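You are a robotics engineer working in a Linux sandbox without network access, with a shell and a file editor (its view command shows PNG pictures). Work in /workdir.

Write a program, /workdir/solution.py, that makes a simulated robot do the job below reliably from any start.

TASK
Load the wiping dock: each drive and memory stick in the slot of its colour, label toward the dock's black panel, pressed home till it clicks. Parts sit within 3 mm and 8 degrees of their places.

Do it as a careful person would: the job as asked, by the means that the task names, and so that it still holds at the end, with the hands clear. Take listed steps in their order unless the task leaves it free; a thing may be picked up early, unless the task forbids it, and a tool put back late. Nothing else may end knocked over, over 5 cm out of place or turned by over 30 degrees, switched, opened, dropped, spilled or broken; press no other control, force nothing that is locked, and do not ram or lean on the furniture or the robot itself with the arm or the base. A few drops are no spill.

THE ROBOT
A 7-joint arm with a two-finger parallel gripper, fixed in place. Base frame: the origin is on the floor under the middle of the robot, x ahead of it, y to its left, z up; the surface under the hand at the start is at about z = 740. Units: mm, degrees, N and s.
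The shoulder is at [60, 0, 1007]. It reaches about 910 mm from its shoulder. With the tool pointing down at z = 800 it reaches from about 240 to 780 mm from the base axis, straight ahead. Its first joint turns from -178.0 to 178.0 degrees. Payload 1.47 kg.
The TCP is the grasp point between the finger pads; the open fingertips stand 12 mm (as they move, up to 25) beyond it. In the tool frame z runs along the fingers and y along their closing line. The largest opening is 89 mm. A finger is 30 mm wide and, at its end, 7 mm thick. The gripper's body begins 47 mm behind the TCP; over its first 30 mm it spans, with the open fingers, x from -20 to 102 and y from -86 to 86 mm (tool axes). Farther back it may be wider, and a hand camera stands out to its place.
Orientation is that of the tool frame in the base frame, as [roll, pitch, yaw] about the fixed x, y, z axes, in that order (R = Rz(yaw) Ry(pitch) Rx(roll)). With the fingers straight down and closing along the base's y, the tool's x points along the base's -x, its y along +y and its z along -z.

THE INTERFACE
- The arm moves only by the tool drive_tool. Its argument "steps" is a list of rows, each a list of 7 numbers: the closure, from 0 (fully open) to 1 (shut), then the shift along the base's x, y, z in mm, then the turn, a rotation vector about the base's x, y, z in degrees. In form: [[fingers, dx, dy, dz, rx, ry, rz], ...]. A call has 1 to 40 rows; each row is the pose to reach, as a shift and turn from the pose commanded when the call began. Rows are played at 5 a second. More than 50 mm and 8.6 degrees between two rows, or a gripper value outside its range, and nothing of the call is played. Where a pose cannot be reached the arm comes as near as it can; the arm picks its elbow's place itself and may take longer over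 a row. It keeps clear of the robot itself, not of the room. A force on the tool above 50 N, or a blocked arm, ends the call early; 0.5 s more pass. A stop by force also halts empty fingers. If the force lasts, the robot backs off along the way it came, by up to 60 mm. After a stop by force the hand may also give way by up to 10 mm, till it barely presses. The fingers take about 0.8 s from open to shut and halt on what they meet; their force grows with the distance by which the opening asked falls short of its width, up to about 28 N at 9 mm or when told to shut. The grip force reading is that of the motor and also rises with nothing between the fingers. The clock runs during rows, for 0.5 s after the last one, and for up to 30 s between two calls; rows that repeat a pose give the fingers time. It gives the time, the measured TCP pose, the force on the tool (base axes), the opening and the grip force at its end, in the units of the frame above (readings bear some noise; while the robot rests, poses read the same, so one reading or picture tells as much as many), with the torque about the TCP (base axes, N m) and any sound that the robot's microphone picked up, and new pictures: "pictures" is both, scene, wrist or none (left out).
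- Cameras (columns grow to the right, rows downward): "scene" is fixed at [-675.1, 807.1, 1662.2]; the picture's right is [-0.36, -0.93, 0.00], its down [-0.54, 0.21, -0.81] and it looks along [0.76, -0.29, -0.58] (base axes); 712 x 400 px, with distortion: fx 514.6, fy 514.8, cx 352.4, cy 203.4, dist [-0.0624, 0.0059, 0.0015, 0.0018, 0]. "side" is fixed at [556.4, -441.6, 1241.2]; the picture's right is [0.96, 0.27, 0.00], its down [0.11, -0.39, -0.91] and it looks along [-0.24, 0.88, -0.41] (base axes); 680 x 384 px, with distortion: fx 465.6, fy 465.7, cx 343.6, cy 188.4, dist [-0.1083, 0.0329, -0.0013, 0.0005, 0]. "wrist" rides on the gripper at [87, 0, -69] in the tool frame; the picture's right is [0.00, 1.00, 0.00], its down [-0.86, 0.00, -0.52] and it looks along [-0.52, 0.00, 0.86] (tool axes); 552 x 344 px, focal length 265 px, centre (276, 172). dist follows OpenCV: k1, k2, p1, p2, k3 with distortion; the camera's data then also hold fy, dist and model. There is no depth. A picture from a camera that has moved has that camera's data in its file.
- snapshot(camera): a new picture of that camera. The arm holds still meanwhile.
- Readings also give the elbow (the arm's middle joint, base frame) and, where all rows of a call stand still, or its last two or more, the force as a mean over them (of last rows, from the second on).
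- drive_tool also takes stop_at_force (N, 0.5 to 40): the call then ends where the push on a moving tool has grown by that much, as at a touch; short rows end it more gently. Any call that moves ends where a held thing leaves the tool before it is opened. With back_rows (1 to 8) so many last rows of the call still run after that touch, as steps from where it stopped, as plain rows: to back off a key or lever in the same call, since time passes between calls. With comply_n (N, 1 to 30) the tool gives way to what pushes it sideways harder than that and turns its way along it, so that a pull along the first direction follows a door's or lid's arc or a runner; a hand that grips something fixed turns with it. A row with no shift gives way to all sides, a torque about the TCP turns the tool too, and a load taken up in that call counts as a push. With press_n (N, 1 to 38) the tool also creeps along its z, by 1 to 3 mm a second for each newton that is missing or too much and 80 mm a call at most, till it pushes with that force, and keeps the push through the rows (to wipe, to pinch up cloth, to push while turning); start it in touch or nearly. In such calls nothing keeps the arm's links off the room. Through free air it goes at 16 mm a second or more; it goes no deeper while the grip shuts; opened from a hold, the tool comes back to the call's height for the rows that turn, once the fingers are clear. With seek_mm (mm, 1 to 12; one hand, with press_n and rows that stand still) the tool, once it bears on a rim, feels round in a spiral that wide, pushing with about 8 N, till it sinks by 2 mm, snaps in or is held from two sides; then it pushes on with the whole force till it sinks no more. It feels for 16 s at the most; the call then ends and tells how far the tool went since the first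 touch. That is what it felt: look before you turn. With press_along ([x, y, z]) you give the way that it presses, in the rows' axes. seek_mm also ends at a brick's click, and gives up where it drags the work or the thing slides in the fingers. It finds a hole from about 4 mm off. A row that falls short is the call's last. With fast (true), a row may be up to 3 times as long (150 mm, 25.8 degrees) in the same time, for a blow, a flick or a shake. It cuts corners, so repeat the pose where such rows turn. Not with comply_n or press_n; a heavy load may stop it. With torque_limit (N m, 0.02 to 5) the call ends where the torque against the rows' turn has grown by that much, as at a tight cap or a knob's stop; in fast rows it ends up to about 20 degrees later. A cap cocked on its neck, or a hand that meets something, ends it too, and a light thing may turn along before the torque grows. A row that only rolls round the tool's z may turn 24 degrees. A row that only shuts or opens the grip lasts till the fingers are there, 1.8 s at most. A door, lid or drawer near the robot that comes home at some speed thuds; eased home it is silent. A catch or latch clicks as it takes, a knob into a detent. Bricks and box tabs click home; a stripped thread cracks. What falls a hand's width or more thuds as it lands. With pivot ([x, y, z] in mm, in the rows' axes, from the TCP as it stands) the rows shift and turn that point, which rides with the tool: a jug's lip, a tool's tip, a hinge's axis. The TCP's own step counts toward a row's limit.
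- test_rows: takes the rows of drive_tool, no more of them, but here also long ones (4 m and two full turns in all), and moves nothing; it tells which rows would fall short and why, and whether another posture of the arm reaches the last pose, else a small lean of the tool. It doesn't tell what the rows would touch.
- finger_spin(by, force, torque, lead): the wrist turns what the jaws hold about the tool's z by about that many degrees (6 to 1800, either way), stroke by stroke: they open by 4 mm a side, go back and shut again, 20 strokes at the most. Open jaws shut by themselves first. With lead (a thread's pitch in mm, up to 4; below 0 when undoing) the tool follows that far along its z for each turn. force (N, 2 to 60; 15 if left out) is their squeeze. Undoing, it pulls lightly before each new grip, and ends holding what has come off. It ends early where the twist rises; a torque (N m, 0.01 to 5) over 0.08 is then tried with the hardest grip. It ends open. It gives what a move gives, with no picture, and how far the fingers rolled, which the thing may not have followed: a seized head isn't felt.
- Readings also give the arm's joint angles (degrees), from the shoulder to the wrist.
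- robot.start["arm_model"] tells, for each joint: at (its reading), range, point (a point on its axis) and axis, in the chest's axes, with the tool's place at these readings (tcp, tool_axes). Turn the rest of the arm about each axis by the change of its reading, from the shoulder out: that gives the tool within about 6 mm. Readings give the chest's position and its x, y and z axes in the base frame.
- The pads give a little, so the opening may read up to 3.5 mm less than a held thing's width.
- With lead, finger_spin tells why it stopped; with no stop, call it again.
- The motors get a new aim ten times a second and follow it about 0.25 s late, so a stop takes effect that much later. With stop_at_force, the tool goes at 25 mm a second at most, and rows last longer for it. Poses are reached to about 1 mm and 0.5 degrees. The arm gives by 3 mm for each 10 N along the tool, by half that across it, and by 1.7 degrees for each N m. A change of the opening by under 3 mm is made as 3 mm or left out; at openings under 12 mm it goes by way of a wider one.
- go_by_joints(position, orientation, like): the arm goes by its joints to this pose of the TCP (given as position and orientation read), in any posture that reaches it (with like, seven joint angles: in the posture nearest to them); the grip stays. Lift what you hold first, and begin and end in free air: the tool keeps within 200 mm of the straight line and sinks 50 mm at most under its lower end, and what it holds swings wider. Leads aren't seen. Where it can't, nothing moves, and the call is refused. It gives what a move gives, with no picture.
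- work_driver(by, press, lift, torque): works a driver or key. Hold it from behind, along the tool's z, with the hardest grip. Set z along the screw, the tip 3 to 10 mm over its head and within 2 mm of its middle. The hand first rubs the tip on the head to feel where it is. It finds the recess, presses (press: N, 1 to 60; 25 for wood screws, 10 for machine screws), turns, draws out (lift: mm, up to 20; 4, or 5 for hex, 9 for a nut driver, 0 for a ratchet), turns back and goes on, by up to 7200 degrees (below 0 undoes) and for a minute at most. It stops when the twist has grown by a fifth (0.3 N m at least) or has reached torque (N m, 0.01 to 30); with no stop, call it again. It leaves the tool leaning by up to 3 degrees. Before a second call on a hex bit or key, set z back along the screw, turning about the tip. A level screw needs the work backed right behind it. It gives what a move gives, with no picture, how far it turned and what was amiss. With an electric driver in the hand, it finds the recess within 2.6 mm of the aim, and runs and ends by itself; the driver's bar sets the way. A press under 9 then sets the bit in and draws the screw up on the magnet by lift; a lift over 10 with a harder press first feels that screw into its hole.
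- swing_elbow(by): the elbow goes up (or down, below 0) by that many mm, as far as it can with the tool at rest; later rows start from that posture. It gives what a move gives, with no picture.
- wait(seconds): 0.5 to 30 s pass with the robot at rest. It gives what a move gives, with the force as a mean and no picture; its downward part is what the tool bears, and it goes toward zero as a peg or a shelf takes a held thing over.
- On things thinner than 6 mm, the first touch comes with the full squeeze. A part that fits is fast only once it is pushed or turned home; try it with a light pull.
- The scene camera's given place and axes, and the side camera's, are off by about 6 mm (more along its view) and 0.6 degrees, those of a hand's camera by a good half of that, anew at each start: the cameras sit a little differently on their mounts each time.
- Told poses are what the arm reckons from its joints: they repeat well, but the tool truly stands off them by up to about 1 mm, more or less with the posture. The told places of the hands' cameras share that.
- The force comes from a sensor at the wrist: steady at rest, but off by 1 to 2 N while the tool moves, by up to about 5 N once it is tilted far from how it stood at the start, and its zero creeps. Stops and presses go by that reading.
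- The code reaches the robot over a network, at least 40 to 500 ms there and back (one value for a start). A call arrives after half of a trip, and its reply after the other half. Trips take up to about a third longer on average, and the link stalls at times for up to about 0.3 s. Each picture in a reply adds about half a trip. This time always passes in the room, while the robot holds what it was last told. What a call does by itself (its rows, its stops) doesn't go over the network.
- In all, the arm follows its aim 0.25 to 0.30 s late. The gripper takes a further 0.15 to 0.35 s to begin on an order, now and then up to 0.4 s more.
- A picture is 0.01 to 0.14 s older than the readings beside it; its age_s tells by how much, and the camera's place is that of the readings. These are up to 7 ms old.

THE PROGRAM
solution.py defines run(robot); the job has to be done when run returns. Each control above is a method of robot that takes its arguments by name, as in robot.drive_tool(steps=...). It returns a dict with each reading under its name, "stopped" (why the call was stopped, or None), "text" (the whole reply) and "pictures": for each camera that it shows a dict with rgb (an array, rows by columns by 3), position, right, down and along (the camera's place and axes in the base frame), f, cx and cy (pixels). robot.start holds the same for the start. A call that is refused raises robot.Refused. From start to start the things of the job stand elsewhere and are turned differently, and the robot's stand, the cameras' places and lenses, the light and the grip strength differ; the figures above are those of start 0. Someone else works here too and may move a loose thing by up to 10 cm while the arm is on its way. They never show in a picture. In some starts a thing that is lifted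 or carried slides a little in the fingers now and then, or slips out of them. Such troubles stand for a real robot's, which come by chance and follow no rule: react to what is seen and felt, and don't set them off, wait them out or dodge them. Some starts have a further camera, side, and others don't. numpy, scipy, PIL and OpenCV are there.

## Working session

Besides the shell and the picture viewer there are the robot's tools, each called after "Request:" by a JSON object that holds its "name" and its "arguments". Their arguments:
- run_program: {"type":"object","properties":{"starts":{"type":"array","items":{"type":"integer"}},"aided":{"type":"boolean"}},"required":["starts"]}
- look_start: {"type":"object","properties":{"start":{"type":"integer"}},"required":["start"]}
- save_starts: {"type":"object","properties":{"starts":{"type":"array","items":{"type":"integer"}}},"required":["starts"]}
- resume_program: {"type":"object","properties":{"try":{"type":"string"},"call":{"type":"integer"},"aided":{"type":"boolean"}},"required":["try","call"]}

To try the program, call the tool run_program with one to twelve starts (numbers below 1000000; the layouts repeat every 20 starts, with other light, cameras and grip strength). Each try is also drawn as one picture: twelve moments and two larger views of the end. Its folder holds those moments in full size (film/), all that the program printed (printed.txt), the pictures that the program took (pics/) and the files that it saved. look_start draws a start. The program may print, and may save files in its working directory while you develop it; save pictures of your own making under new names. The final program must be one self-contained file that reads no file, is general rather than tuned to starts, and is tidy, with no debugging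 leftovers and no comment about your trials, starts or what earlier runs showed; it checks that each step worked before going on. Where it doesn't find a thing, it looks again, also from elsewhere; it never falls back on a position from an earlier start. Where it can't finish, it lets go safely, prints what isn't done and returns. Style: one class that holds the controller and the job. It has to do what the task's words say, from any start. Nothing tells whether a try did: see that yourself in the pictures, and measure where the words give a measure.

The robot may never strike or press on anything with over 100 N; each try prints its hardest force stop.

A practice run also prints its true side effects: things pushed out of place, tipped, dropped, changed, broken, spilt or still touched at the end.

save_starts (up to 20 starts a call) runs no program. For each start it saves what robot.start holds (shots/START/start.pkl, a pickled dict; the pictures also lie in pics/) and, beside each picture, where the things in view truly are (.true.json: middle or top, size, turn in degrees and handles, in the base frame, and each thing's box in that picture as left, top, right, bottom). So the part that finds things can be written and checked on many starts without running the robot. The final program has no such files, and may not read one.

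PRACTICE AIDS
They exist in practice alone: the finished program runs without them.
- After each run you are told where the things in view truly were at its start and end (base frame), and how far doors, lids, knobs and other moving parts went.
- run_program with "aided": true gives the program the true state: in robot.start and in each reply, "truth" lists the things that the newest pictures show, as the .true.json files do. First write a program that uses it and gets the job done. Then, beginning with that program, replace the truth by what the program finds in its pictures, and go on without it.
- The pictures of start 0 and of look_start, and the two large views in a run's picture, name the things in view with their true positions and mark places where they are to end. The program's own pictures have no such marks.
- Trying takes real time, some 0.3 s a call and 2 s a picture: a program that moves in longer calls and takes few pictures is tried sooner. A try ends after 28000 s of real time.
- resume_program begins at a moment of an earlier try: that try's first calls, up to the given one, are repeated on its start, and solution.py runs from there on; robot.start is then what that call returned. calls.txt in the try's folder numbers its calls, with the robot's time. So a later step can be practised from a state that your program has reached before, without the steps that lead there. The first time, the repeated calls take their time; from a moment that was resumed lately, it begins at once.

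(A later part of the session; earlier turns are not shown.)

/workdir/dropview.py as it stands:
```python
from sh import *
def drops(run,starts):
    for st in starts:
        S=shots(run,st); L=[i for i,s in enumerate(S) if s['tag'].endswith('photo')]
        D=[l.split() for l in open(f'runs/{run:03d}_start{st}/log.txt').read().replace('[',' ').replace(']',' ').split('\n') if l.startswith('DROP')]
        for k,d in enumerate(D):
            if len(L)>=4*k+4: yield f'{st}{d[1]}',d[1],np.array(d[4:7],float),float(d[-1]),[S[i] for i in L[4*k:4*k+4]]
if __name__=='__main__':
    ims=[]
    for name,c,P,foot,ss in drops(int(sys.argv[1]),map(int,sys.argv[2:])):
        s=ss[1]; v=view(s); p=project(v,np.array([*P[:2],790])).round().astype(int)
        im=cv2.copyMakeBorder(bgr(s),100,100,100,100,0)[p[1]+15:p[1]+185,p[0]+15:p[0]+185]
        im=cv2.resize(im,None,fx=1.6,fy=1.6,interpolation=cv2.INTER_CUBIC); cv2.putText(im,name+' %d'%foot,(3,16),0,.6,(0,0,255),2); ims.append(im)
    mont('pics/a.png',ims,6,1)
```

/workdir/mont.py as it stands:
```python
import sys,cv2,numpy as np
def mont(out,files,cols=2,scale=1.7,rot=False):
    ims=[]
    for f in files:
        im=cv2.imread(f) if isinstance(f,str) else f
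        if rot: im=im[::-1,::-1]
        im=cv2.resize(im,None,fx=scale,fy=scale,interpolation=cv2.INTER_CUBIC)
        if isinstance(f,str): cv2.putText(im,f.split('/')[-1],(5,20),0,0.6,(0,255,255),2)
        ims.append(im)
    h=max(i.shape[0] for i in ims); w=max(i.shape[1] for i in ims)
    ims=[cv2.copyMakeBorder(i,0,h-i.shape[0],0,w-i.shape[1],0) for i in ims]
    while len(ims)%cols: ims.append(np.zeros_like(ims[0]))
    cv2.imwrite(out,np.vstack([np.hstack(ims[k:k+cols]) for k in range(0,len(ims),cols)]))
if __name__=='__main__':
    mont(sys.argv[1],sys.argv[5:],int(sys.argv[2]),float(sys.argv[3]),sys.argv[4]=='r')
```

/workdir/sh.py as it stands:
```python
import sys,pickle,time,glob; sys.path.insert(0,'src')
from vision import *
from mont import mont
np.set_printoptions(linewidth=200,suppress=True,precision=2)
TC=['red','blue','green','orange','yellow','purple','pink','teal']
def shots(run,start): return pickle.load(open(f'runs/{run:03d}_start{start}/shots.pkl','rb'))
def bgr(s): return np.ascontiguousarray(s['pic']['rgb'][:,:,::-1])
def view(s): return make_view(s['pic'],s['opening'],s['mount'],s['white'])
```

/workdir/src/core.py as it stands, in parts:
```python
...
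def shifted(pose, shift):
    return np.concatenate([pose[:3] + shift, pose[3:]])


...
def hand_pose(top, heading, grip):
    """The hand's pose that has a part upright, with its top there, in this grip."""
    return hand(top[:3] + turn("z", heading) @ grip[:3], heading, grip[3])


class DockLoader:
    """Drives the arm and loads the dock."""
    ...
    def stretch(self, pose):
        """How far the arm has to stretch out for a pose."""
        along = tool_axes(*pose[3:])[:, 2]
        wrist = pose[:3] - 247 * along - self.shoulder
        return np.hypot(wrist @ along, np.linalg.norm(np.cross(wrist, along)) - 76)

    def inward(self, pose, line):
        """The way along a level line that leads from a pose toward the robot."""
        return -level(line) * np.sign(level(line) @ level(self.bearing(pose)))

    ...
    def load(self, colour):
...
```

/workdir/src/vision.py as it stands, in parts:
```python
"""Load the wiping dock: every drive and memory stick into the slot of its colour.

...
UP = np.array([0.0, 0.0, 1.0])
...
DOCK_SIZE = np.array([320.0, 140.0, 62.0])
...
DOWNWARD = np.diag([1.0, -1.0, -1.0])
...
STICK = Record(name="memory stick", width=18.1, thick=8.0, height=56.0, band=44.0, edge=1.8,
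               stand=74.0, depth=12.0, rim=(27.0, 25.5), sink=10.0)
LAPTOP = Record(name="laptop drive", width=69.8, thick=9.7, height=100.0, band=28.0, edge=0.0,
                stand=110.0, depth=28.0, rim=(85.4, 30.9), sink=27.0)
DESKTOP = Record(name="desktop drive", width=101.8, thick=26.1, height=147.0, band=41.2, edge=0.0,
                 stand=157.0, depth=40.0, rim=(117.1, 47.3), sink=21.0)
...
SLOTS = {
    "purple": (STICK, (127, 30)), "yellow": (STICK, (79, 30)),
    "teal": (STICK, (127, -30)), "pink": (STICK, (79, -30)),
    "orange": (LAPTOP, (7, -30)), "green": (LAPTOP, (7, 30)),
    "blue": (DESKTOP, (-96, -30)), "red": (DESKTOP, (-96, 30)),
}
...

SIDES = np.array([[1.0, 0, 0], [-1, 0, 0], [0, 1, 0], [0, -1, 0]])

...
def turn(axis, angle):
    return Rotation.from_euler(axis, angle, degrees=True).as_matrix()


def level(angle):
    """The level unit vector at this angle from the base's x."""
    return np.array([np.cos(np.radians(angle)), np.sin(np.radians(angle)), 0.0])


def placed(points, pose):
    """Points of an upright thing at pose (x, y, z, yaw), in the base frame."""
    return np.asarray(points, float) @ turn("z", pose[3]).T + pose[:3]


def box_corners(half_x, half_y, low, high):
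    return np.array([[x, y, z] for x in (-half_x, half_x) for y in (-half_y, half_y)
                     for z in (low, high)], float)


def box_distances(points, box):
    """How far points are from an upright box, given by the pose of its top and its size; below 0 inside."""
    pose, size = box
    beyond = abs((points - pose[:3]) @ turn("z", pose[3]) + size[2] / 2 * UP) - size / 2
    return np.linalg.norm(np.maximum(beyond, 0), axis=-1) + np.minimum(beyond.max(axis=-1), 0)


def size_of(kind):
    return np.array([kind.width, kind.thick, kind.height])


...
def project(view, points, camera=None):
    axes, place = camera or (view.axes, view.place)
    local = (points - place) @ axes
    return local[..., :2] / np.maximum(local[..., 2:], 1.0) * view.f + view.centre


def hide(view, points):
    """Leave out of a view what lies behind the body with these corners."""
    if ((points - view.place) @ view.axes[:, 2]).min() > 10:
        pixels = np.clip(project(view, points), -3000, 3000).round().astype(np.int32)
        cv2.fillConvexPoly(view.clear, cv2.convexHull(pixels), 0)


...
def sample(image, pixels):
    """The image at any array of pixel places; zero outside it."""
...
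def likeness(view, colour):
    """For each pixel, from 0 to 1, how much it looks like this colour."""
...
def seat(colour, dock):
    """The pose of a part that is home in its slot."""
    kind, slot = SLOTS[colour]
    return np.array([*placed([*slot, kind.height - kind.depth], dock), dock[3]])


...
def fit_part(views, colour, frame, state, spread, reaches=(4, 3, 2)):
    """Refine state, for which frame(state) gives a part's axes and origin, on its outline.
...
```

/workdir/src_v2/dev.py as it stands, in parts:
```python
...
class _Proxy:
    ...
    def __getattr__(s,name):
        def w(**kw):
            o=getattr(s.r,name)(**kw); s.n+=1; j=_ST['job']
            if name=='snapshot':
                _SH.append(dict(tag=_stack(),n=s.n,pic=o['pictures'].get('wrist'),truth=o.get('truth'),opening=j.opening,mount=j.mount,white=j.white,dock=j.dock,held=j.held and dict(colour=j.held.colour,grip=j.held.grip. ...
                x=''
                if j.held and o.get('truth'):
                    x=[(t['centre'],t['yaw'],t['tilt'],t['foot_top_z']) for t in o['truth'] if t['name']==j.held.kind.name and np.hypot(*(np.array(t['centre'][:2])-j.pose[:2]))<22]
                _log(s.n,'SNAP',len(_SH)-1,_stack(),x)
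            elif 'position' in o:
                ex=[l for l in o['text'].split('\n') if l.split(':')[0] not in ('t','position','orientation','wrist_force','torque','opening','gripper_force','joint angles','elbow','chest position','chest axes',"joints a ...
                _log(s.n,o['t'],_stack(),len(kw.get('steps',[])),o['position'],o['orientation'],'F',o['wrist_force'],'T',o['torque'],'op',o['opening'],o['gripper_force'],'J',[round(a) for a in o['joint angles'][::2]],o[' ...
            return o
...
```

View /workdir/pics/a.png

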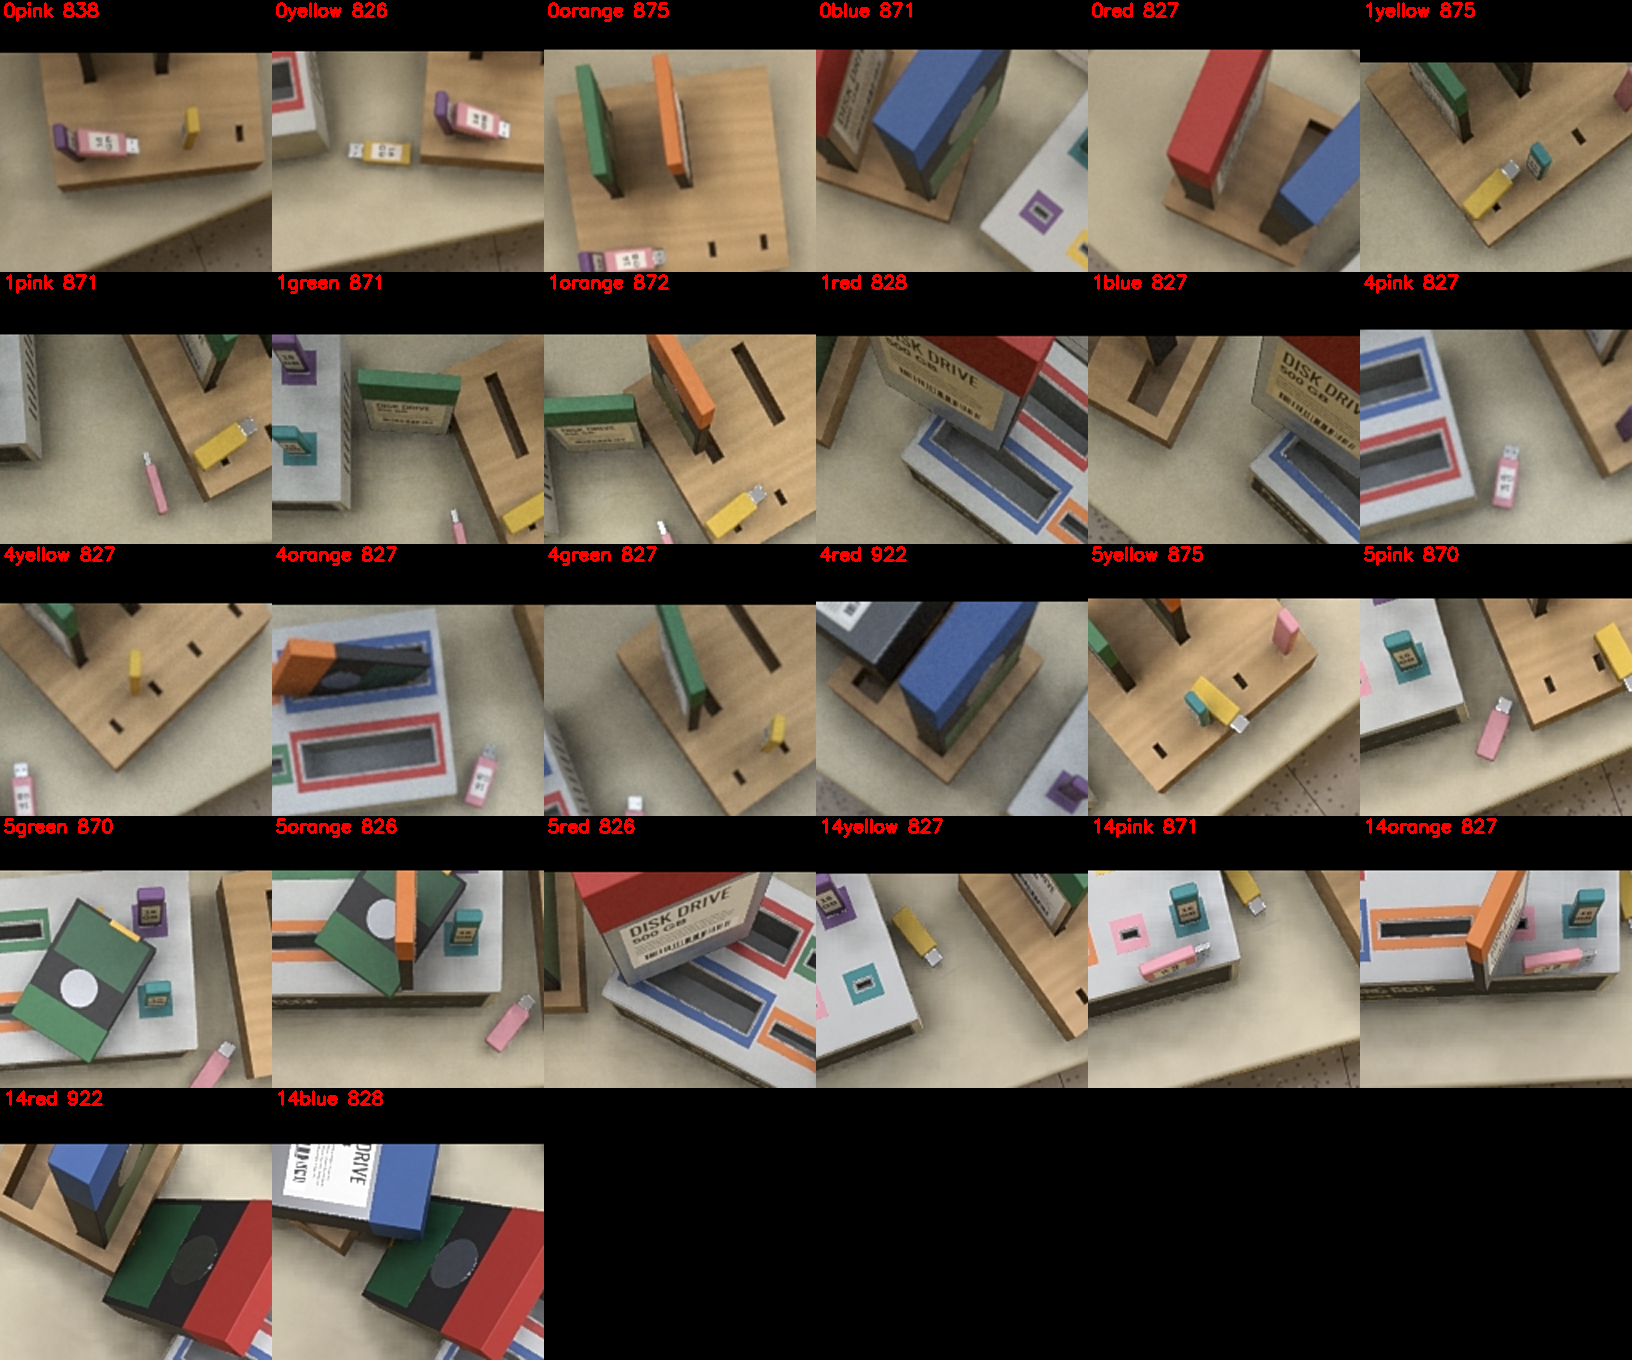

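```bash
cd /workdir && cat >> src/vision.py <<'E'


# ---------------------------------------------------------------- a part that has fallen

def box_surface(half_x, half_y, low, high, cell):
    """Points spread over a box's faces, with the face's normal times the area that each stands for."""
    start, size = np.array([-half_x, -half_y, low]), np.array([2 * half_x, 2 * half_y, high - low])
    counts = np.maximum(np.round(size / cell), 2).astype(int)
    points, areas = [], []
    for axis, normal in enumerate(np.eye(3)):
        for side in (0, 1):
            shares = [[side] if other == axis else (np.arange(count) + 0.5) / count for other, count in enumerate(counts)]
            face = start + np.stack(np.meshgrid(*shares), axis=-1).reshape(-1, 3) * size
            points.append(face)
            areas.append(np.tile((2 * side - 1) * normal * size.prod() / size[axis] / len(face), (len(face), 1)))
    return np.vstack(points), np.vstack(areas)


def depth_map(view, boxes, table):
    """For each pixel, how far along the camera's axis the table or the nearest of these boxes is."""
    pixels = np.stack(np.meshgrid(*map(np.arange, view.clear.shape[::-1])), axis=-1)
    rays = np.concatenate([(pixels - view.centre) / view.f, np.ones_like(pixels[..., :1])], axis=-1) @ view.axes.T
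    depth = (table - view.place[2]) / np.minimum(rays[..., 2], -1e-3)
    for pose, size in boxes:
        axes = turn("z", pose[3])
        middle = (pose[:3] - size[2] / 2 * UP - view.place) @ axes
        crossings = np.array([middle - size / 2, middle + size / 2])[:, None, None] / (rays @ axes + 1e-9)
        entry, leave = crossings.min(axis=0).max(axis=-1), crossings.max(axis=0).min(axis=-1)
        depth = np.where((0 < entry) & (entry < leave), np.minimum(depth, entry), depth)
    return depth.astype(np.float32)


def sightings(view, image, points):
    """An image at these points, and whether each is in sight."""
    layers = sample(np.dstack([image, view.clear, view.depth]), project(view, points))
    return layers[..., 0], layers[..., 1] * ((points - view.place) @ view.axes[:, 2] < layers[..., 2] + 5)


def surface_score(views, images, surface, axes, origins):
    """For each pose of a surface, the mean of the images over it, counting what is out of sight as 0."""
    points = np.einsum("nij,mj->nmi", axes, surface[0]) + origins[:, None]
    areas = np.einsum("nij,mj->nmi", axes, surface[1])
    total = 0.0
    for view, image in zip(views, images):
        way = view.place - origins
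        facing = np.maximum(np.einsum("nmi,ni->nm", areas, way / np.linalg.norm(way, axis=1, keepdims=True)), 0)
        values, in_sight = sightings(view, image, points)
        total += (values * in_sight * facing).sum(axis=1) / np.sqrt(facing.sum(axis=1))
    return total / len(views) / np.sqrt(np.linalg.norm(surface[1], axis=1).sum() / 4)


def colour_spots(views, colour, near, radius, table, boxes):
    """Places in free space that show a colour in most of the views that see them."""
    cell = 2.5 + SLOTS[colour][0].thick / 10
    steps = np.arange(-radius, radius, cell)
    spots = np.stack(np.meshgrid(near[0] + steps, near[1] + steps, np.arange(table + 2, table + 230, cell)), axis=-1)
    spots = spots.reshape(-1, 3)
    for view in views[:-1]:
        spots = spots[np.linalg.norm((spots - near)[:, :2], axis=1) < radius]
    spots = spots[sum(sample(likeness(view, colour) * view.clear, project(view, spots)) for view in views) > 1.3]
    values, in_sight = np.transpose([sightings(view, likeness(view, colour), spots) for view in views], (1, 0, 2))
    good = (values * in_sight).sum(axis=0) > np.maximum(0.6 * in_sight.sum(axis=0), 1.3)
    return spots[good & (np.min([box_distances(spots, box) for box in boxes], axis=0) > 2)]


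def resting_turns():
    """The 24 turns that leave a box's faces square to the base's axes."""
    return Rotation.create_group("O").as_matrix()


def search_band(views, colour, spots):
    """Axes and middle of the coloured piece that covers its colour best, by annealing from these spots."""
    kind = SLOTS[colour][0]
    random = np.random.default_rng(0)
    points, areas = box_surface(kind.width / 2, kind.thick / 2, -kind.band / 2, kind.band / 2, max(kind.width, kind.band) / 8)
    if kind is STICK:
        plain = (areas[:, 1] == 0) | (abs(points[:, 2]) > 10)
        points, areas = points[plain], areas[plain]
    count = 1200
    turns = Rotation.from_euler("z", random.uniform(0, 360, (4 * count, 1)), degrees=True) * Rotation.from_matrix(
        random.choice(resting_turns(), 4 * count)) * Rotation.from_rotvec(
        random.normal(size=(4 * count, 3)) * random.choice([0, 0.4], (4 * count, 1)))
    middles = random.choice(spots, 4 * count)
    for heat in np.geomspace(1, 0.06, 12):
        images = [2 * cv2.GaussianBlur(likeness(view, colour), (0, 0), 0.5 + 2 * heat) - 0.8 for view in views]
        scores = surface_score(views, images, (points, areas), turns.as_matrix(), middles)
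        best = np.argsort(-scores)[:count // 15]
        result = turns[best[0]].as_matrix(), middles[best[0]]
        parents = np.resize(best, count)
        noise = heat * random.normal(size=(count, 6)) * (np.arange(count) >= len(best))[:, None]
        turns = Rotation.from_rotvec(0.2 * noise[:, :3]) * turns[parents]
        middles = middles[parents] + 4 * noise[:, 3:]
    return result


def refine_fallen(views, colour, axes, middle):
    """Fit the coloured piece to its outline; where it seems to rest on a face, take that as level."""
    kind = SLOTS[colour][0]

    def fit(axes, middle, tilt_spread):
        def frame(state):
            turned = Rotation.from_rotvec(state[3:], degrees=True).as_matrix() @ axes
            return turned, state[:3] + turned[:, 2] * kind.band / 2

        state, share = fit_part(views, colour, frame, [*middle, 0, 0, 0], np.array([6, 6, 6, tilt_spread, tilt_spread, 10]))
        return Record(axes=frame(state)[0], middle=state[:3], origin=frame(state)[1], share=share)

    free = fit(axes, middle, 10.0)
    upward = free.axes[:, abs(free.axes[2]).argmax()]
    correction = Rotation.from_rotvec(np.cross(upward * np.sign(upward[2]), UP))
    if np.degrees(correction.magnitude()) > 12:
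        return free
    resting = fit(correction.as_matrix() @ free.axes, free.middle, 0.005)
    return resting if resting.share > 0.9 * free.share else free


def body_evidence(views, kind, axes, middle, table, boxes):
    """How well the pictures and the room bear out a part's uncoloured end, for a coloured piece at this pose."""
    half = (6.0, 2.3) if kind is STICK else (kind.width / 2, kind.thick / 2)
    body = box_surface(*half, kind.band / 2 - kind.height, -kind.band / 2 - 2, kind.height / 14)
    images = []
    for view in views:
        grey = np.clip((0.22 - np.linalg.norm(view.chroma, axis=2)) / 0.12, 0, 1)
        slope = np.linalg.norm(np.gradient(np.log(view.light + 0.1)), axis=0)
        busy = np.clip(cv2.GaussianBlur(slope, (0, 0), 1.5 if kind is STICK else 3) / 0.05, 0, 1)
        dark = np.clip((0.45 - view.light) / 0.15, 0, 1)
        images.append((grey * (1 - dark) * (0.3 + 0.7 * busy) if kind is STICK else np.maximum(dark, busy)).astype(np.float32))
    points = body[0] @ axes.T + middle
    inside = np.min([box_distances(points, box) for box in boxes], axis=0) < -3
    return surface_score(views, images, body, axes[None], middle[None])[0] - 0.5 * inside.mean() - 5 * (points[:, 2] < table - 4).mean()


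def find_fallen(views, colour, near, radius, table, boxes):
    """Axes and origin of a part that lies, leans or stands anywhere near a place, or None."""
    kind = SLOTS[colour][0]
    for view in views:
        view.depth = depth_map(view, boxes, table)
    spots, found = colour_spots(views, colour, near, radius, table, boxes), []
    while len(spots) > 10 and len(found) < 3:
        part = refine_fallen(views, colour, *search_band(views, colour, spots))
        options = [(body_evidence(views, kind, axes, part.middle, table, boxes), axes) for axes in (part.axes, part.axes @ DOWNWARD)]
        part.ends = [o[0] for o in options]
        evidence, part.axes = max(options, key=lambda option: option[0])
        part.origin, part.quality = part.middle + part.axes[:, 2] * kind.band / 2, part.share + 0.2 * evidence
        found.append(part)
        for view in views:
            explained = Record(**{**vars(view), "clear": np.ones_like(view.clear)})
            hide(explained, box_corners(kind.width / 2 + 3, kind.thick / 2 + 3, -kind.band - 3, 3) @ part.axes.T + part.origin)
            spots = spots[sample(explained.clear, project(view, spots)) > 0.5]
    return max((part for part in found if part.share > 0.3), key=lambda part: part.quality, default=None)
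E
python - <<'E'
s=open('/workdir/src/vision.py').read()
s=s.replace('''    spots = spots.reshape(-1, 3)
    for view in views[:-1]:
        spots = spots[np.linalg.norm((spots - near)[:, :2], axis=1) < radius]
''','''    spots = spots[np.linalg.norm((spots - near)[..., :2], axis=-1) < radius]
''')
open('/workdir/src/vision.py','w').write(s)
E
cat > fall.py <<'E'
from dropview import *
from multiprocessing import Pool
import json
KN={'memory stick':STICK,'laptop drive':LAPTOP,'desktop drive':DESKTOP}
def boxes_of(ss,c,P):
    T=[]
    for s in ss: T+=[t for t in s['truth'] if not any(t['centre']==u['centre'] for u in T)]
    B=[(ss[0]['dock'],DOCK_SIZE)]+[(seat(k,ss[0]['dock']),size_of(SLOTS[k][0])) for k in ss[0]['loaded']]
    for t in T:
        if 'holder' in t['name']: B.append((np.array([*t['centre'][:2],770,t['yaw']]),np.array(t['size'])))
    return T,B
def test(a):
    name,c,P,foot,ss=a; k=SLOTS[c][0]; V=[view(s) for s in ss]; dock=ss[0]['dock']
    T,B=boxes_of(ss,c,P)
    for v in V: hide(v,placed(box_corners(k.rim[0]/2+1.5,k.rim[1]/2+1.5,0,0)+[*SLOTS[c][1],0],dock))
    for t in T:
        q=KN.get(t['name'])
        if q and abs(t['foot_top_z'][1]-740-q.stand)<1.5 and t['tilt']<2 and np.hypot(*(np.array(t['centre'][:2])-P[:2]))>15: B.append((np.array([*t['centre'][:2],740+q.stand,t['yaw']]),size_of(q)))
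    t0=time.time(); f=find_fallen(V,c,P,130,dock[2]-62,B); dt=time.time()-t0
    if f is None: return name+' none',np.zeros((272,272,3),np.uint8)
    cen=f.origin-f.axes[:,2]*k.height/2
    t=min([t for t in T if t['name']==k.name],key=lambda t:np.linalg.norm(cen-t['centre']))
    s=ss[1]; v=V[1]; p=project(v,cen).round().astype(int)
    im=cv2.resize(cv2.copyMakeBorder(bgr(s),100,100,100,100,0)[p[1]+32:p[1]+168,p[0]+32:p[0]+168],None,fx=2,fy=2,interpolation=cv2.INTER_CUBIC)
    for lo in(-k.height,-k.band):
        q=((project(v,box_corners(k.width/2,k.thick/2,lo,0)@f.axes.T+f.origin)-p+68.5)*2).astype(np.int32)
        cv2.polylines(im,[cv2.convexHull(q)],True,(255,255,0),1)
    cv2.putText(im,name,(3,16),0,.6,(0,0,255),2)
    return f"{name:9s} err {(cen-t['centre']).round(1)} tilt {np.degrees(np.arccos(f.axes[2,2])):.0f}/{t['tilt']} up {f.axes[2].round(2)} share {f.share:.2f} ends {np.round(getattr(f,'ends',0),2)} {dt:.1f}s",im
if __name__=='__main__':
    J=[d for d in drops(int(sys.argv[1]),map(int,sys.argv[2].split(','))) if len(sys.argv)<4 or d[0] in sys.argv[3:]]
    R=Pool(2).map(test,J)
    for r in R: print(r[0])
    mont('pics/a.png',[r[1] for r in R],7,0.85)
E
OMP_NUM_THREADS=1 python fall.py 10 0,1,4,5,14
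```

```text
0pink     err [ 0.3  0.6 -0.5] tilt 58/58 up [-0.15 -0.84  0.53] share 0.87 ends [0.63 0.42] 2.6s
0yellow   err [ 11.  -19.5 -10.7] tilt 180/90 up [ 0.  0. -1.] share 0.57 ends [-5.    0.05] 2.3s
0orange   err [-0.3  0.4  0.4] tilt 6/6 up [-0.02 -0.11  0.99] share 0.98 ends [0.48 0.48] 1.6s
0blue     err [-0.5  1.  -0.1] tilt 0/0 up [-0.  0.  1.] share 0.87 ends [0.34 0.65] 1.7s
0red      err [-0.5  1.6  0.3] tilt 0/0 up [ 0. -0.  1.] share 0.85 ends [0.35 0.47] 1.5s
1yellow   err [-0.7  0.5  3.4] tilt 96/90 up [-0.47  0.88 -0.1 ] share 0.93 ends [0.22 0.92] 1.9s
1pink     err [-0.3  1.3  1.2] tilt 90/90 up [1. 0. 0.] share 0.71 ends [0.77 0.29] 1.5s
1green    err [-0.5  0.5  0.7] tilt 0/0 up [-0.  0.  1.] share 0.82 ends [0.64 0.4 ] 1.6s
1orange   err [-0.7  0.7 -0.1] tilt 0/0 up [-0. -0.  1.] share 0.96 ends [0.44 0.76] 1.8s
1red      err [-0.5  0.8  0.9] tilt 0/0 up [-0.  0.  1.] share 0.86 ends [0.57 0.19] 2.0s
1blue none
4pink     err [-0.2  1.   3.2] tilt 102/90 up [ 0.22  0.95 -0.21] share 0.81 ends [0.93 0.28] 3.5s
4yellow   err [-0.6  1.1  0.3] tilt 0/0 up [ 0. -0.  1.] share 0.88 ends [0.03 0.  ] 2.9s
4orange   err [-1.   1.   0.4] tilt 60/61 up [0.87 0.   0.5 ] share 0.95 ends [0.1 0.4] 2.2s
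4green    err [-0.6  1.   0.2] tilt 0/0 up [-0. -0.  1.] share 0.90 ends [0.72 0.36] 2.1s
4red none
5yellow   err [ 0.6 -1.2  3.5] tilt 90/90 up [0.55 0.83 0.01] share 0.97 ends [0.92 0.  ] 1.9s
5pink     err [ 1.6 -0.7  1.5] tilt 90/90 up [ 0.62 -0.78 -0.01] share 0.88 ends [0.47 1.04] 2.2s
5green    err [ 0.2 -0.3 -0.5] tilt 90/90 up [-0. -1. -0.] share 0.82 ends [0.47 0.9 ] 3.1s
5orange   err [ 0.8 -0.5  0.1] tilt 0/0 up [-0.  0.  1.] share 0.96 ends [0.64 0.4 ] 2.2s
5red      err [0.7 0.  0.3] tilt 0/0 up [ 0. -0.  1.] share 0.81 ends [0.4  0.19] 2.1s
14yellow  err [-0.2 -0.3  3.7] tilt 92/90 up [ 0.54 -0.84 -0.04] share 0.88 ends [0.44 1.04] 2.3s
14pink    err [-0.  -1.1  1.4] tilt 88/90 up [ 0.99 -0.14  0.04] share 0.79 ends [0.81 0.61] 2.0s
14orange  err [-0.3 -0.4 -0.3] tilt 0/0 up [-0. -0.  1.] share 0.95 ends [0.32 0.71] 2.3s
14red     err [-0.3  0.3  0.3] tilt 43/43 up [-0.04  0.68  0.73] share 0.93 ends [0.95 0.35] 1.9s
14blue    err [ 24.7 -10.3  50.5] tilt 151/85 up [ 0.01 -0.49 -0.87] share 0.78 ends [-2.57  0.48] 1.9s
```

View /workdir/pics/a.png

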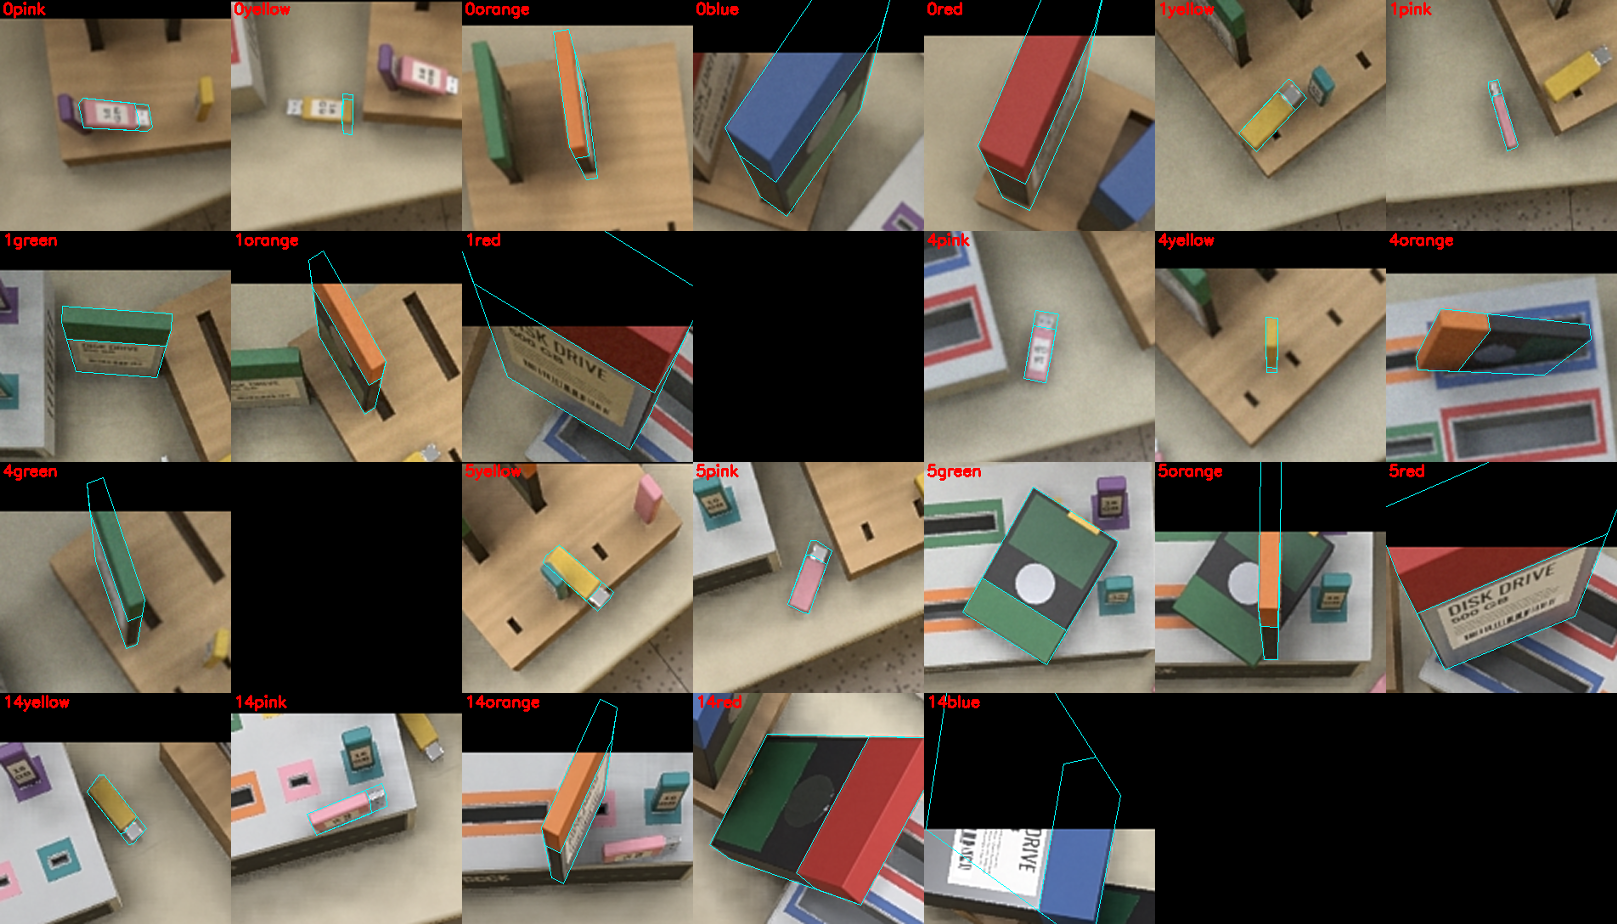

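```bash
cd /workdir && ls shots/*/pics/000_side.png | head -20 | tr '\n' ' '; python - <<'E'
import cv2,json,glob,numpy as np,pickle
from mont import mont
ims=[]
for k in range(20):
    s=pickle.load(open(f'shots/{k}/start.pkl','rb'))
    for cam in ('side','scene'):
        p=s['pictures'].get(cam)
        if p is None: continue
        R=np.array([p['right'],p['down'],p['along']]); l=R@(np.array(s['position'])+[0,0,70]-p['position']); u=l[:2]/l[2]*p['f']+[p['cx'],p['cy']]
        h=int(170/l[2]*p['f']); im=cv2.copyMakeBorder(np.ascontiguousarray(p['rgb'][:,:,::-1]),300,300,300,300,0)[int(u[1])+300-h:int(u[1])+300+h,int(u[0])+300-h:int(u[0])+300+h]
        if im.size and 30<u[1]<350: ims.append((h,cv2.resize(im,(380,380),interpolation=cv2.INTER_CUBIC)))
ims.sort(key=lambda a:-a[0]); mont('pics/a.png',[i for _,i in ims[:6]],3,1)
E
```

```text
shots/0/pics/000_side.png shots/1/pics/000_side.png shots/10/pics/000_side.png shots/11/pics/000_side.png shots/12/pics/000_side.png shots/13/pics/000_side.png shots/14/pics/000_side.png shots/15/pics/000_side.png shots/16/pics/000_side.png shots/17/pics/000_side.png shots/18/pics/000_side.png shots/19/pics/000_side.png shots/2/pics/000_side.png shots/3/pics/000_side.png shots/4/pics/000_side.png shots/5/pics/000_side.png shots/6/pics/000_side.png shots/7/pics/000_side.png shots/8/pics/000_side.png shots/9/pics/000_side.png 
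```

View /workdir/pics/a.png

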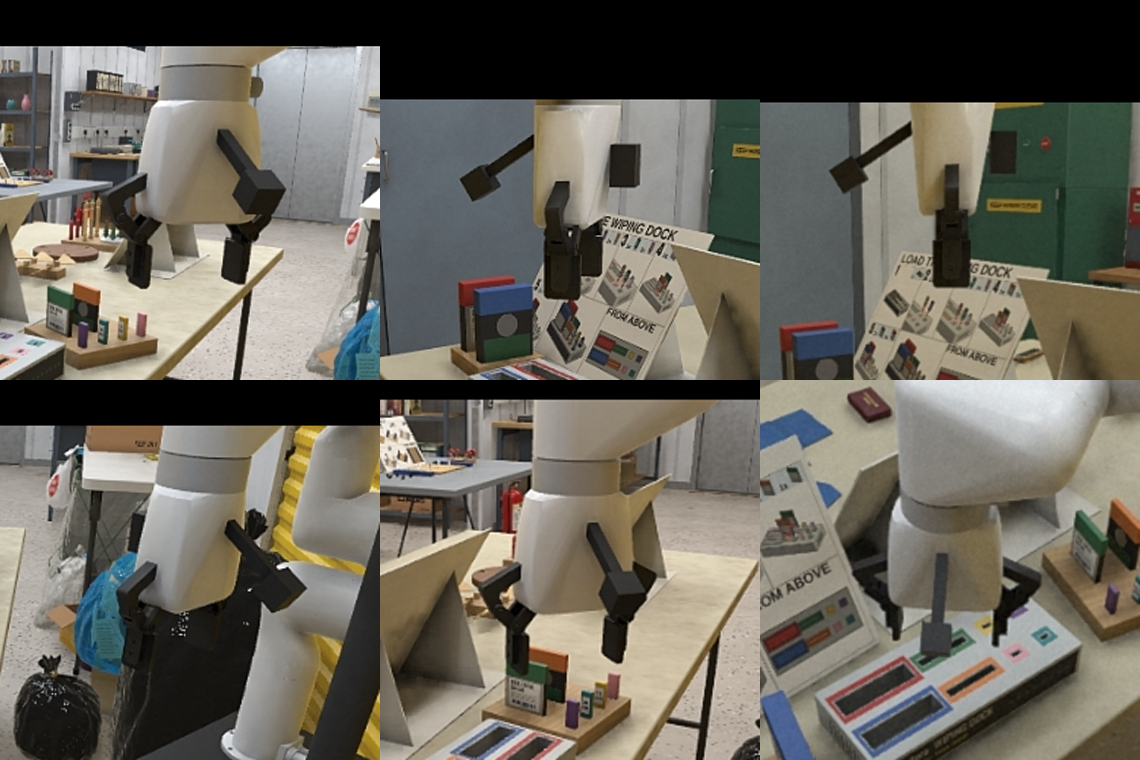

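```bash
cd /workdir && cat > reach3.py <<'E'
import json,glob,pickle,numpy as np
exec(open('src/vision.py').read()+open('src/core.py').read())
for k in range(20):
    T=[]
    for f in glob.glob(f'shots/{k}/pics/*.true.json'):
        x=json.load(open(f)); x=x if isinstance(x,list) else x['things']
        T+=[t for t in x if not any(t['centre']==u['centre'] for u in T)]
    j=DockLoader(Record(start=pickle.load(open(f'shots/{k}/start.pkl','rb'))))
    d=[t for t in T if t['name']=='wiping dock'][0]; j.dock=np.array([*d['centre'][:2],802,d['yaw']])
    inw=j.inward(j.dock,j.dock[3]+90); out=[]
    far=min(('red','blue'),key=lambda c:seat(c,j.dock)[:3]@inw)
    for off in (0,-30):
        out.append([round(j.stretch(shifted(hand_pose(seat(far,j.dock)[:3]+65*UP,j.dock[3]+fl,np.array([0,0,-21,t])),off*inw))) for fl in (0,180) for t in (14,30)])
    print(k,round(d['yaw']),far,out,end=' | ' if k%2==0 else '\n')
E
python reach3.py
```

```text
0 132 blue [[507, 502, 522, 533], [535, 530, 550, 560]] | 1 -48 red [[615, 651, 551, 518], [639, 673, 577, 546]]
2 -72 red [[640, 689, 551, 505], [659, 706, 573, 528]] | 3 -30 red [[597, 605, 588, 584], [626, 633, 616, 613]]
4 136 blue [[482, 489, 476, 475], [510, 516, 503, 502]] | 5 -51 red [[465, 493, 417, 394], [489, 515, 444, 422]]
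6 -48 red [[528, 559, 473, 445], [552, 582, 499, 472]] | 7 -37 red [[491, 491, 495, 499], [518, 519, 522, 527]]
8 -46 red [[625, 649, 584, 564], [651, 674, 612, 593]] | 9 -44 red [[467, 490, 429, 410], [492, 514, 456, 438]]
10 -47 red [[631, 657, 587, 565], [657, 682, 615, 594]] | 11 -41 red [[612, 632, 579, 564], [639, 658, 607, 593]]
12 135 blue [[454, 457, 455, 459], [482, 484, 483, 486]] | 13 -59 red [[586, 629, 506, 465], [606, 648, 530, 490]]
14 -46 red [[486, 507, 450, 433], [511, 532, 477, 461]] | 15 -51 red [[508, 537, 457, 432], [532, 559, 483, 460]]
16 127 blue [[462, 447, 496, 516], [490, 475, 522, 541]] | 17 -52 red [[586, 605, 553, 537], [612, 631, 581, 566]]
18 -48 red [[592, 622, 538, 512], [616, 645, 565, 540]] | 19 146 blue [[585, 590, 581, 581], [613, 618, 609, 609]]
```

```bash
cd /workdir && python - <<'E'
from dropview import *
ims=[]
for name,c,P,foot,ss in drops(10,[0,4,1]):
    if name in('0yellow','4pink','1yellow'):
        t=min([t for t in ss[1]['truth'] if t['name']=='memory stick' and t['tilt']>60],key=lambda t:np.hypot(*(np.array(t['centre'][:2])-P[:2])))
        row=[]
        for s in ss:
            v=view(s); p=project(v,np.array(t['centre'])).round().astype(int); sl=np.s_[p[1]+70:p[1]+130,p[0]+70:p[0]+130]
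            B=lambda a:cv2.copyMakeBorder(a,100,100,100,100,0)[sl]
            ims+=[B(bgr(s)),B(cv2.cvtColor((likeness(v,c)*255).astype(np.uint8),cv2.COLOR_GRAY2BGR))]
mont('pics/a.png',ims,8,3)
E
```

```text
(no output)
```

View /workdir/pics/a.png

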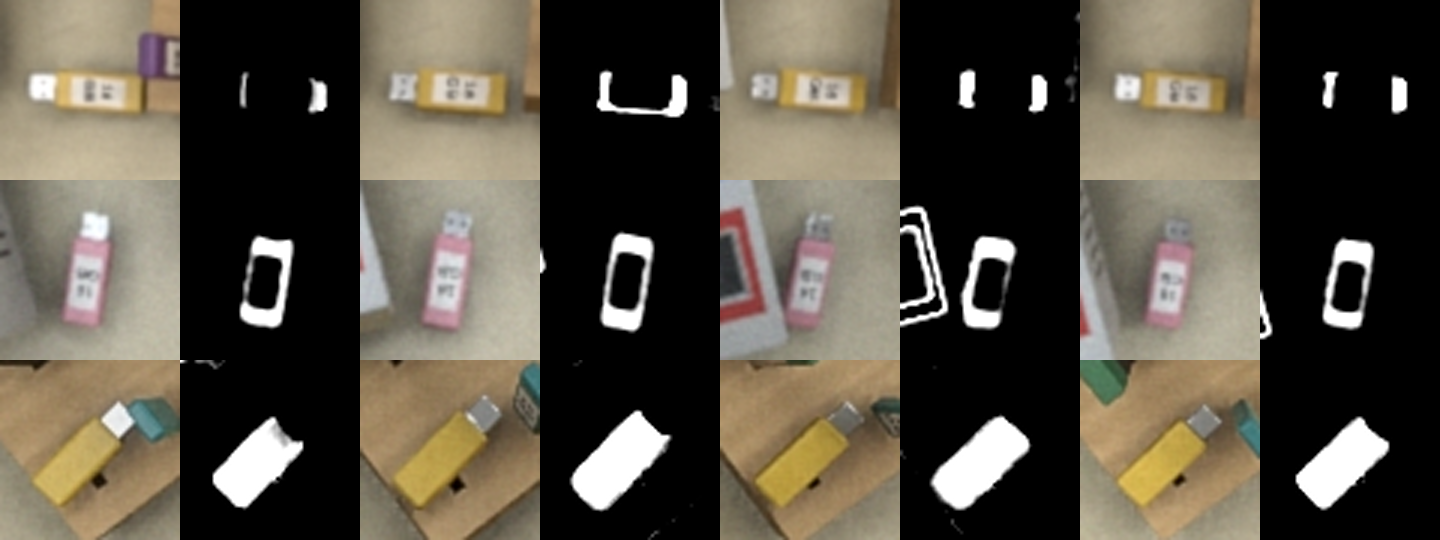

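```bash
cd /workdir && python - <<'E'
s=open('src/vision.py').read()
def rep(a,b):
    global s
    assert s.count(a)==1,(a,s.count(a))
    s=s.replace(a,b)
rep('''    if kind is STICK:
        plain = (areas[:, 1] == 0) | (abs(points[:, 2]) > 10)
        points, areas = points[plain], areas[plain]
''','')
rep('''    points, areas = box_surface(kind.width / 2, kind.thick / 2, -kind.band / 2, kind.band / 2, max(kind.width, kind.band) / 8)
''','''    band = box_surface(kind.width / 2, kind.thick / 2, -kind.band / 2, kind.band / 2, max(kind.width, kind.band) / 8)
''')
rep('''        scores = surface_score(views, images, (points, areas), turns.as_matrix(), middles)
''','''        lowest = middles[:, 2] - abs(turns.as_matrix()[:, 2]) @ [kind.width, kind.thick, kind.band] / 2
        scores = surface_score(views, images, band, turns.as_matrix(), middles) - 0.05 * np.maximum(table - lowest, 0)
''')
rep('def search_band(views, colour, spots):','def search_band(views, colour, spots, table):')
rep('''def resting_turns():
    """The 24 turns that leave a box's faces square to the base's axes."""
    return Rotation.create_group("O").as_matrix()
''','''def bridge_label(view, colour, near):
    """Let the label of a stick count as its colour, by filling short gaps between coloured pixels."""
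    reach = int(15 * view.f / np.linalg.norm(view.place - near))
    plain = filled = likeness(view, colour)
    for angle in range(0, 180, 10):
        end = np.round(reach * level(angle)[:2]).astype(int)
        line = cv2.line(np.zeros((2 * reach + 1,) * 2, np.uint8), (reach - end).tolist(), (reach + end).tolist(), 1)
        filled = np.maximum(filled, cv2.morphologyEx(plain, cv2.MORPH_CLOSE, line | line[::-1, ::-1]))
    view.likeness[colour] = filled


def height_under(place, table, boxes):
    """The height of the highest surface under a place."""
    return max([table] + [box[0][2] for box in boxes
                          if box[0][2] < place[2] and box_distances(np.array([*place[:2], box[0][2] - 1]), box) < 2])
''')
rep('random.choice(resting_turns(), 4 * count))','random.choice(SQUARE_TURNS, 4 * count))')
rep('''SIDES = np.array''','''SQUARE_TURNS = Rotation.create_group("O").as_matrix()
SIDES = np.array''')
a=s.index('def refine_fallen'); b=s.index('def body_evidence')
s=s[:a]+'''def refine_fallen(views, colour, axes, middle, table, boxes):
    """Fit the coloured piece to its outline; where it seems to rest on a face, take that as level."""
    kind = SLOTS[colour][0]

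    def fit(axes, middle, height_spread, tilt_spread):
        def frame(state):
            turned = Rotation.from_rotvec(state[3:], degrees=True).as_matrix() @ axes
            return turned, state[:3] + turned[:, 2] * kind.band / 2

        spread = np.array([6, 6, height_spread, tilt_spread, tilt_spread, 10])
        state, share = fit_part(views, colour, frame, [*middle, 0, 0, 0], spread)
        return Record(axes=frame(state)[0], middle=state[:3], share=share)

    free = fit(axes, middle, 6.0, 10.0)
    upward = abs(free.axes[2]).argmax()
    levelling = Rotation.from_rotvec(np.cross(free.axes[:, upward] * np.sign(free.axes[2, upward]), UP))
    if np.degrees(levelling.magnitude()) > 18:
        return free
    lying = np.array([*free.middle[:2], height_under(free.middle, table, boxes) + size_of(kind)[upward] / 2])
    if abs(lying[2] - free.middle[2]) < 6:
        resting = fit(levelling.as_matrix() @ free.axes, lying, 0.005, 0.005)
    else:
        resting = fit(levelling.as_matrix() @ free.axes, free.middle, 6.0, 0.005)
    return resting if resting.share > 0.85 * free.share else free


'''+s[b:]
rep('''    return surface_score(views, images, body, axes[None], middle[None])[0] - 0.5 * inside.mean() - 5 * (points[:, 2] < table - 4).mean()
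''','''    return (surface_score(views, images, body, axes[None], middle[None])[0] + 0.12 * axes[2, 2]
            - 0.5 * inside.mean() - 5 * (points[:, 2] < table - 4).mean())
''')
rep('''        view.depth = depth_map(view, boxes, table)
''','''        view.depth = depth_map(view, boxes, table)
        if kind is STICK:
            bridge_label(view, colour, np.array([*near[:2], table]))
''')
rep('*search_band(views, colour, spots))','*search_band(views, colour, spots, table), table, boxes)')
open('src/vision.py','w').write(s)
E
sed -i 's/find_fallen(V,c,P,130,/find_fallen(V,c,P,100+k.height,/' fall.py; OMP_NUM_THREADS=1 python fall.py 10 0,1,4,5,14 | cut -c1-100
```

```text
multiprocessing.pool.RemoteTraceback: 
"""
Traceback (most recent call last):
  File "/workdir/fall.py", line 24, in test
    im=cv2.resize(cv2.copyMakeBorder(bgr(s),100,100,100,100,0)[p[1]+32:p[1]+168,p[0]+32:p[0]+168],None,fx=2,fy=2,interpolation=cv2.INTER_CUBIC)
cv2.error: OpenCV(4.12.0) /io/opencv/modules/imgproc/src/resize.cpp:4208: error: (-215:Assertion failed) !ssize.empty() in function 'resize'

"""

The above exception was the direct cause of the following exception:

Traceback (most recent call last):
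  File "/workdir/fall.py", line 32, in <module>
    R=Pool(2).map(test,J)
cv2.error: OpenCV(4.12.0) /io/opencv/modules/imgproc/src/resize.cpp:4208: error: (-215:Assertion failed) !ssize.empty() in function 'resize'
```

```bash
cd /workdir && sed -i 's/p=project(v,cen).round().astype(int)/p=np.clip(project(v,cen).round().astype(int),0,[551,343])/' fall.py; OMP_NUM_THREADS=1 python fall.py 10 0,1,4,5,14 | sed 's/up \[[^]]*\]//' | cut -c1-100
```

```text
0pink     err [0.  0.3 0. ] tilt 59/58  share 0.82 ends [0.68 0.34] 3.2s
0yellow   err [-1.2  1.  -3.8] tilt 92/90  share 0.42 ends [-1.43  0.57] 2.4s
0orange   err [-0.2  0.4  0.5] tilt 6/6  share 0.98 ends [0.36 0.6 ] 1.6s
0blue     err [-0.5  1.  -0.1] tilt 0/0  share 0.88 ends [0.77 0.22] 2.5s
0red      err [-0.5  1.6  0.3] tilt 0/0  share 0.85 ends [0.23 0.59] 1.4s
1yellow   err [-0.6  0.9  3.7] tilt 89/90  share 0.96 ends [0.94 0.24] 2.5s
1pink     err [-0.3  1.3  0.5] tilt 90/90  share 0.75 ends [0.29 0.76] 1.7s
1green    err [-0.5  0.5  0.7] tilt 0/0  share 0.83 ends [0.28 0.76] 1.7s
1orange   err [-0.7  0.7 -0.1] tilt 0/0  share 0.96 ends [0.88 0.32] 1.6s
1red      err [-0.5  0.8  0.9] tilt 0/0  share 0.86 ends [0.69 0.07] 1.4s
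1blue none
4pink     err [ 0.2  1.5 -0.4] tilt 87/90  share 0.73 ends [0.88 0.44] 3.5s
4yellow   err [-0.6  1.1  0.3] tilt 0/0  share 0.87 ends [ 0.15 -0.12] 2.6s
4orange   err [-1.1  1.   0.4] tilt 60/61  share 0.95 ends [0.04 0.46] 1.6s
4green    err [-0.6  1.1  0.2] tilt 0/0  share 0.90 ends [0.84 0.24] 1.6s
4red      err [-18.   19.6  35.6] tilt 147/108  share 0.66 ends [-3.96  0.23] 1.3s
5yellow   err [ 0.3 -1.   3.6] tilt 93/90  share 0.91 ends [0.01 0.91] 2.6s
5pink     err [ 1.9 -0.3  1.6] tilt 89/90  share 0.95 ends [1.04 0.45] 2.2s
5green    err [ 0.2 -0.3 -0.5] tilt 90/90  share 0.82 ends [0.47 0.9 ] 2.4s
5orange   err [ 0.8 -0.5  0.1] tilt 0/0  share 0.97 ends [0.76 0.28] 1.6s
5red      err [0.7 0.  0.3] tilt 0/0  share 0.81 ends [0.07 0.52] 1.5s
14yellow  err [ 0.3 -0.5  4. ] tilt 89/90  share 0.95 ends [1.04 0.49] 2.1s
14pink    err [ 1.9  4.6 13.9] tilt 104/90  share 0.54 ends [0.56 0.71] 2.4s
14orange  err [-0.3 -0.3 -0.3] tilt 0/0  share 0.96 ends [0.83 0.2 ] 1.6s
14red     err [-0.3  0.3  0.2] tilt 43/43  share 0.92 ends [1.04 0.26] 1.3s
14blue    err [ 24.7 -10.3  50.5] tilt 151/85  share 0.78 ends [ 0.38 -2.47] 1.2s
```

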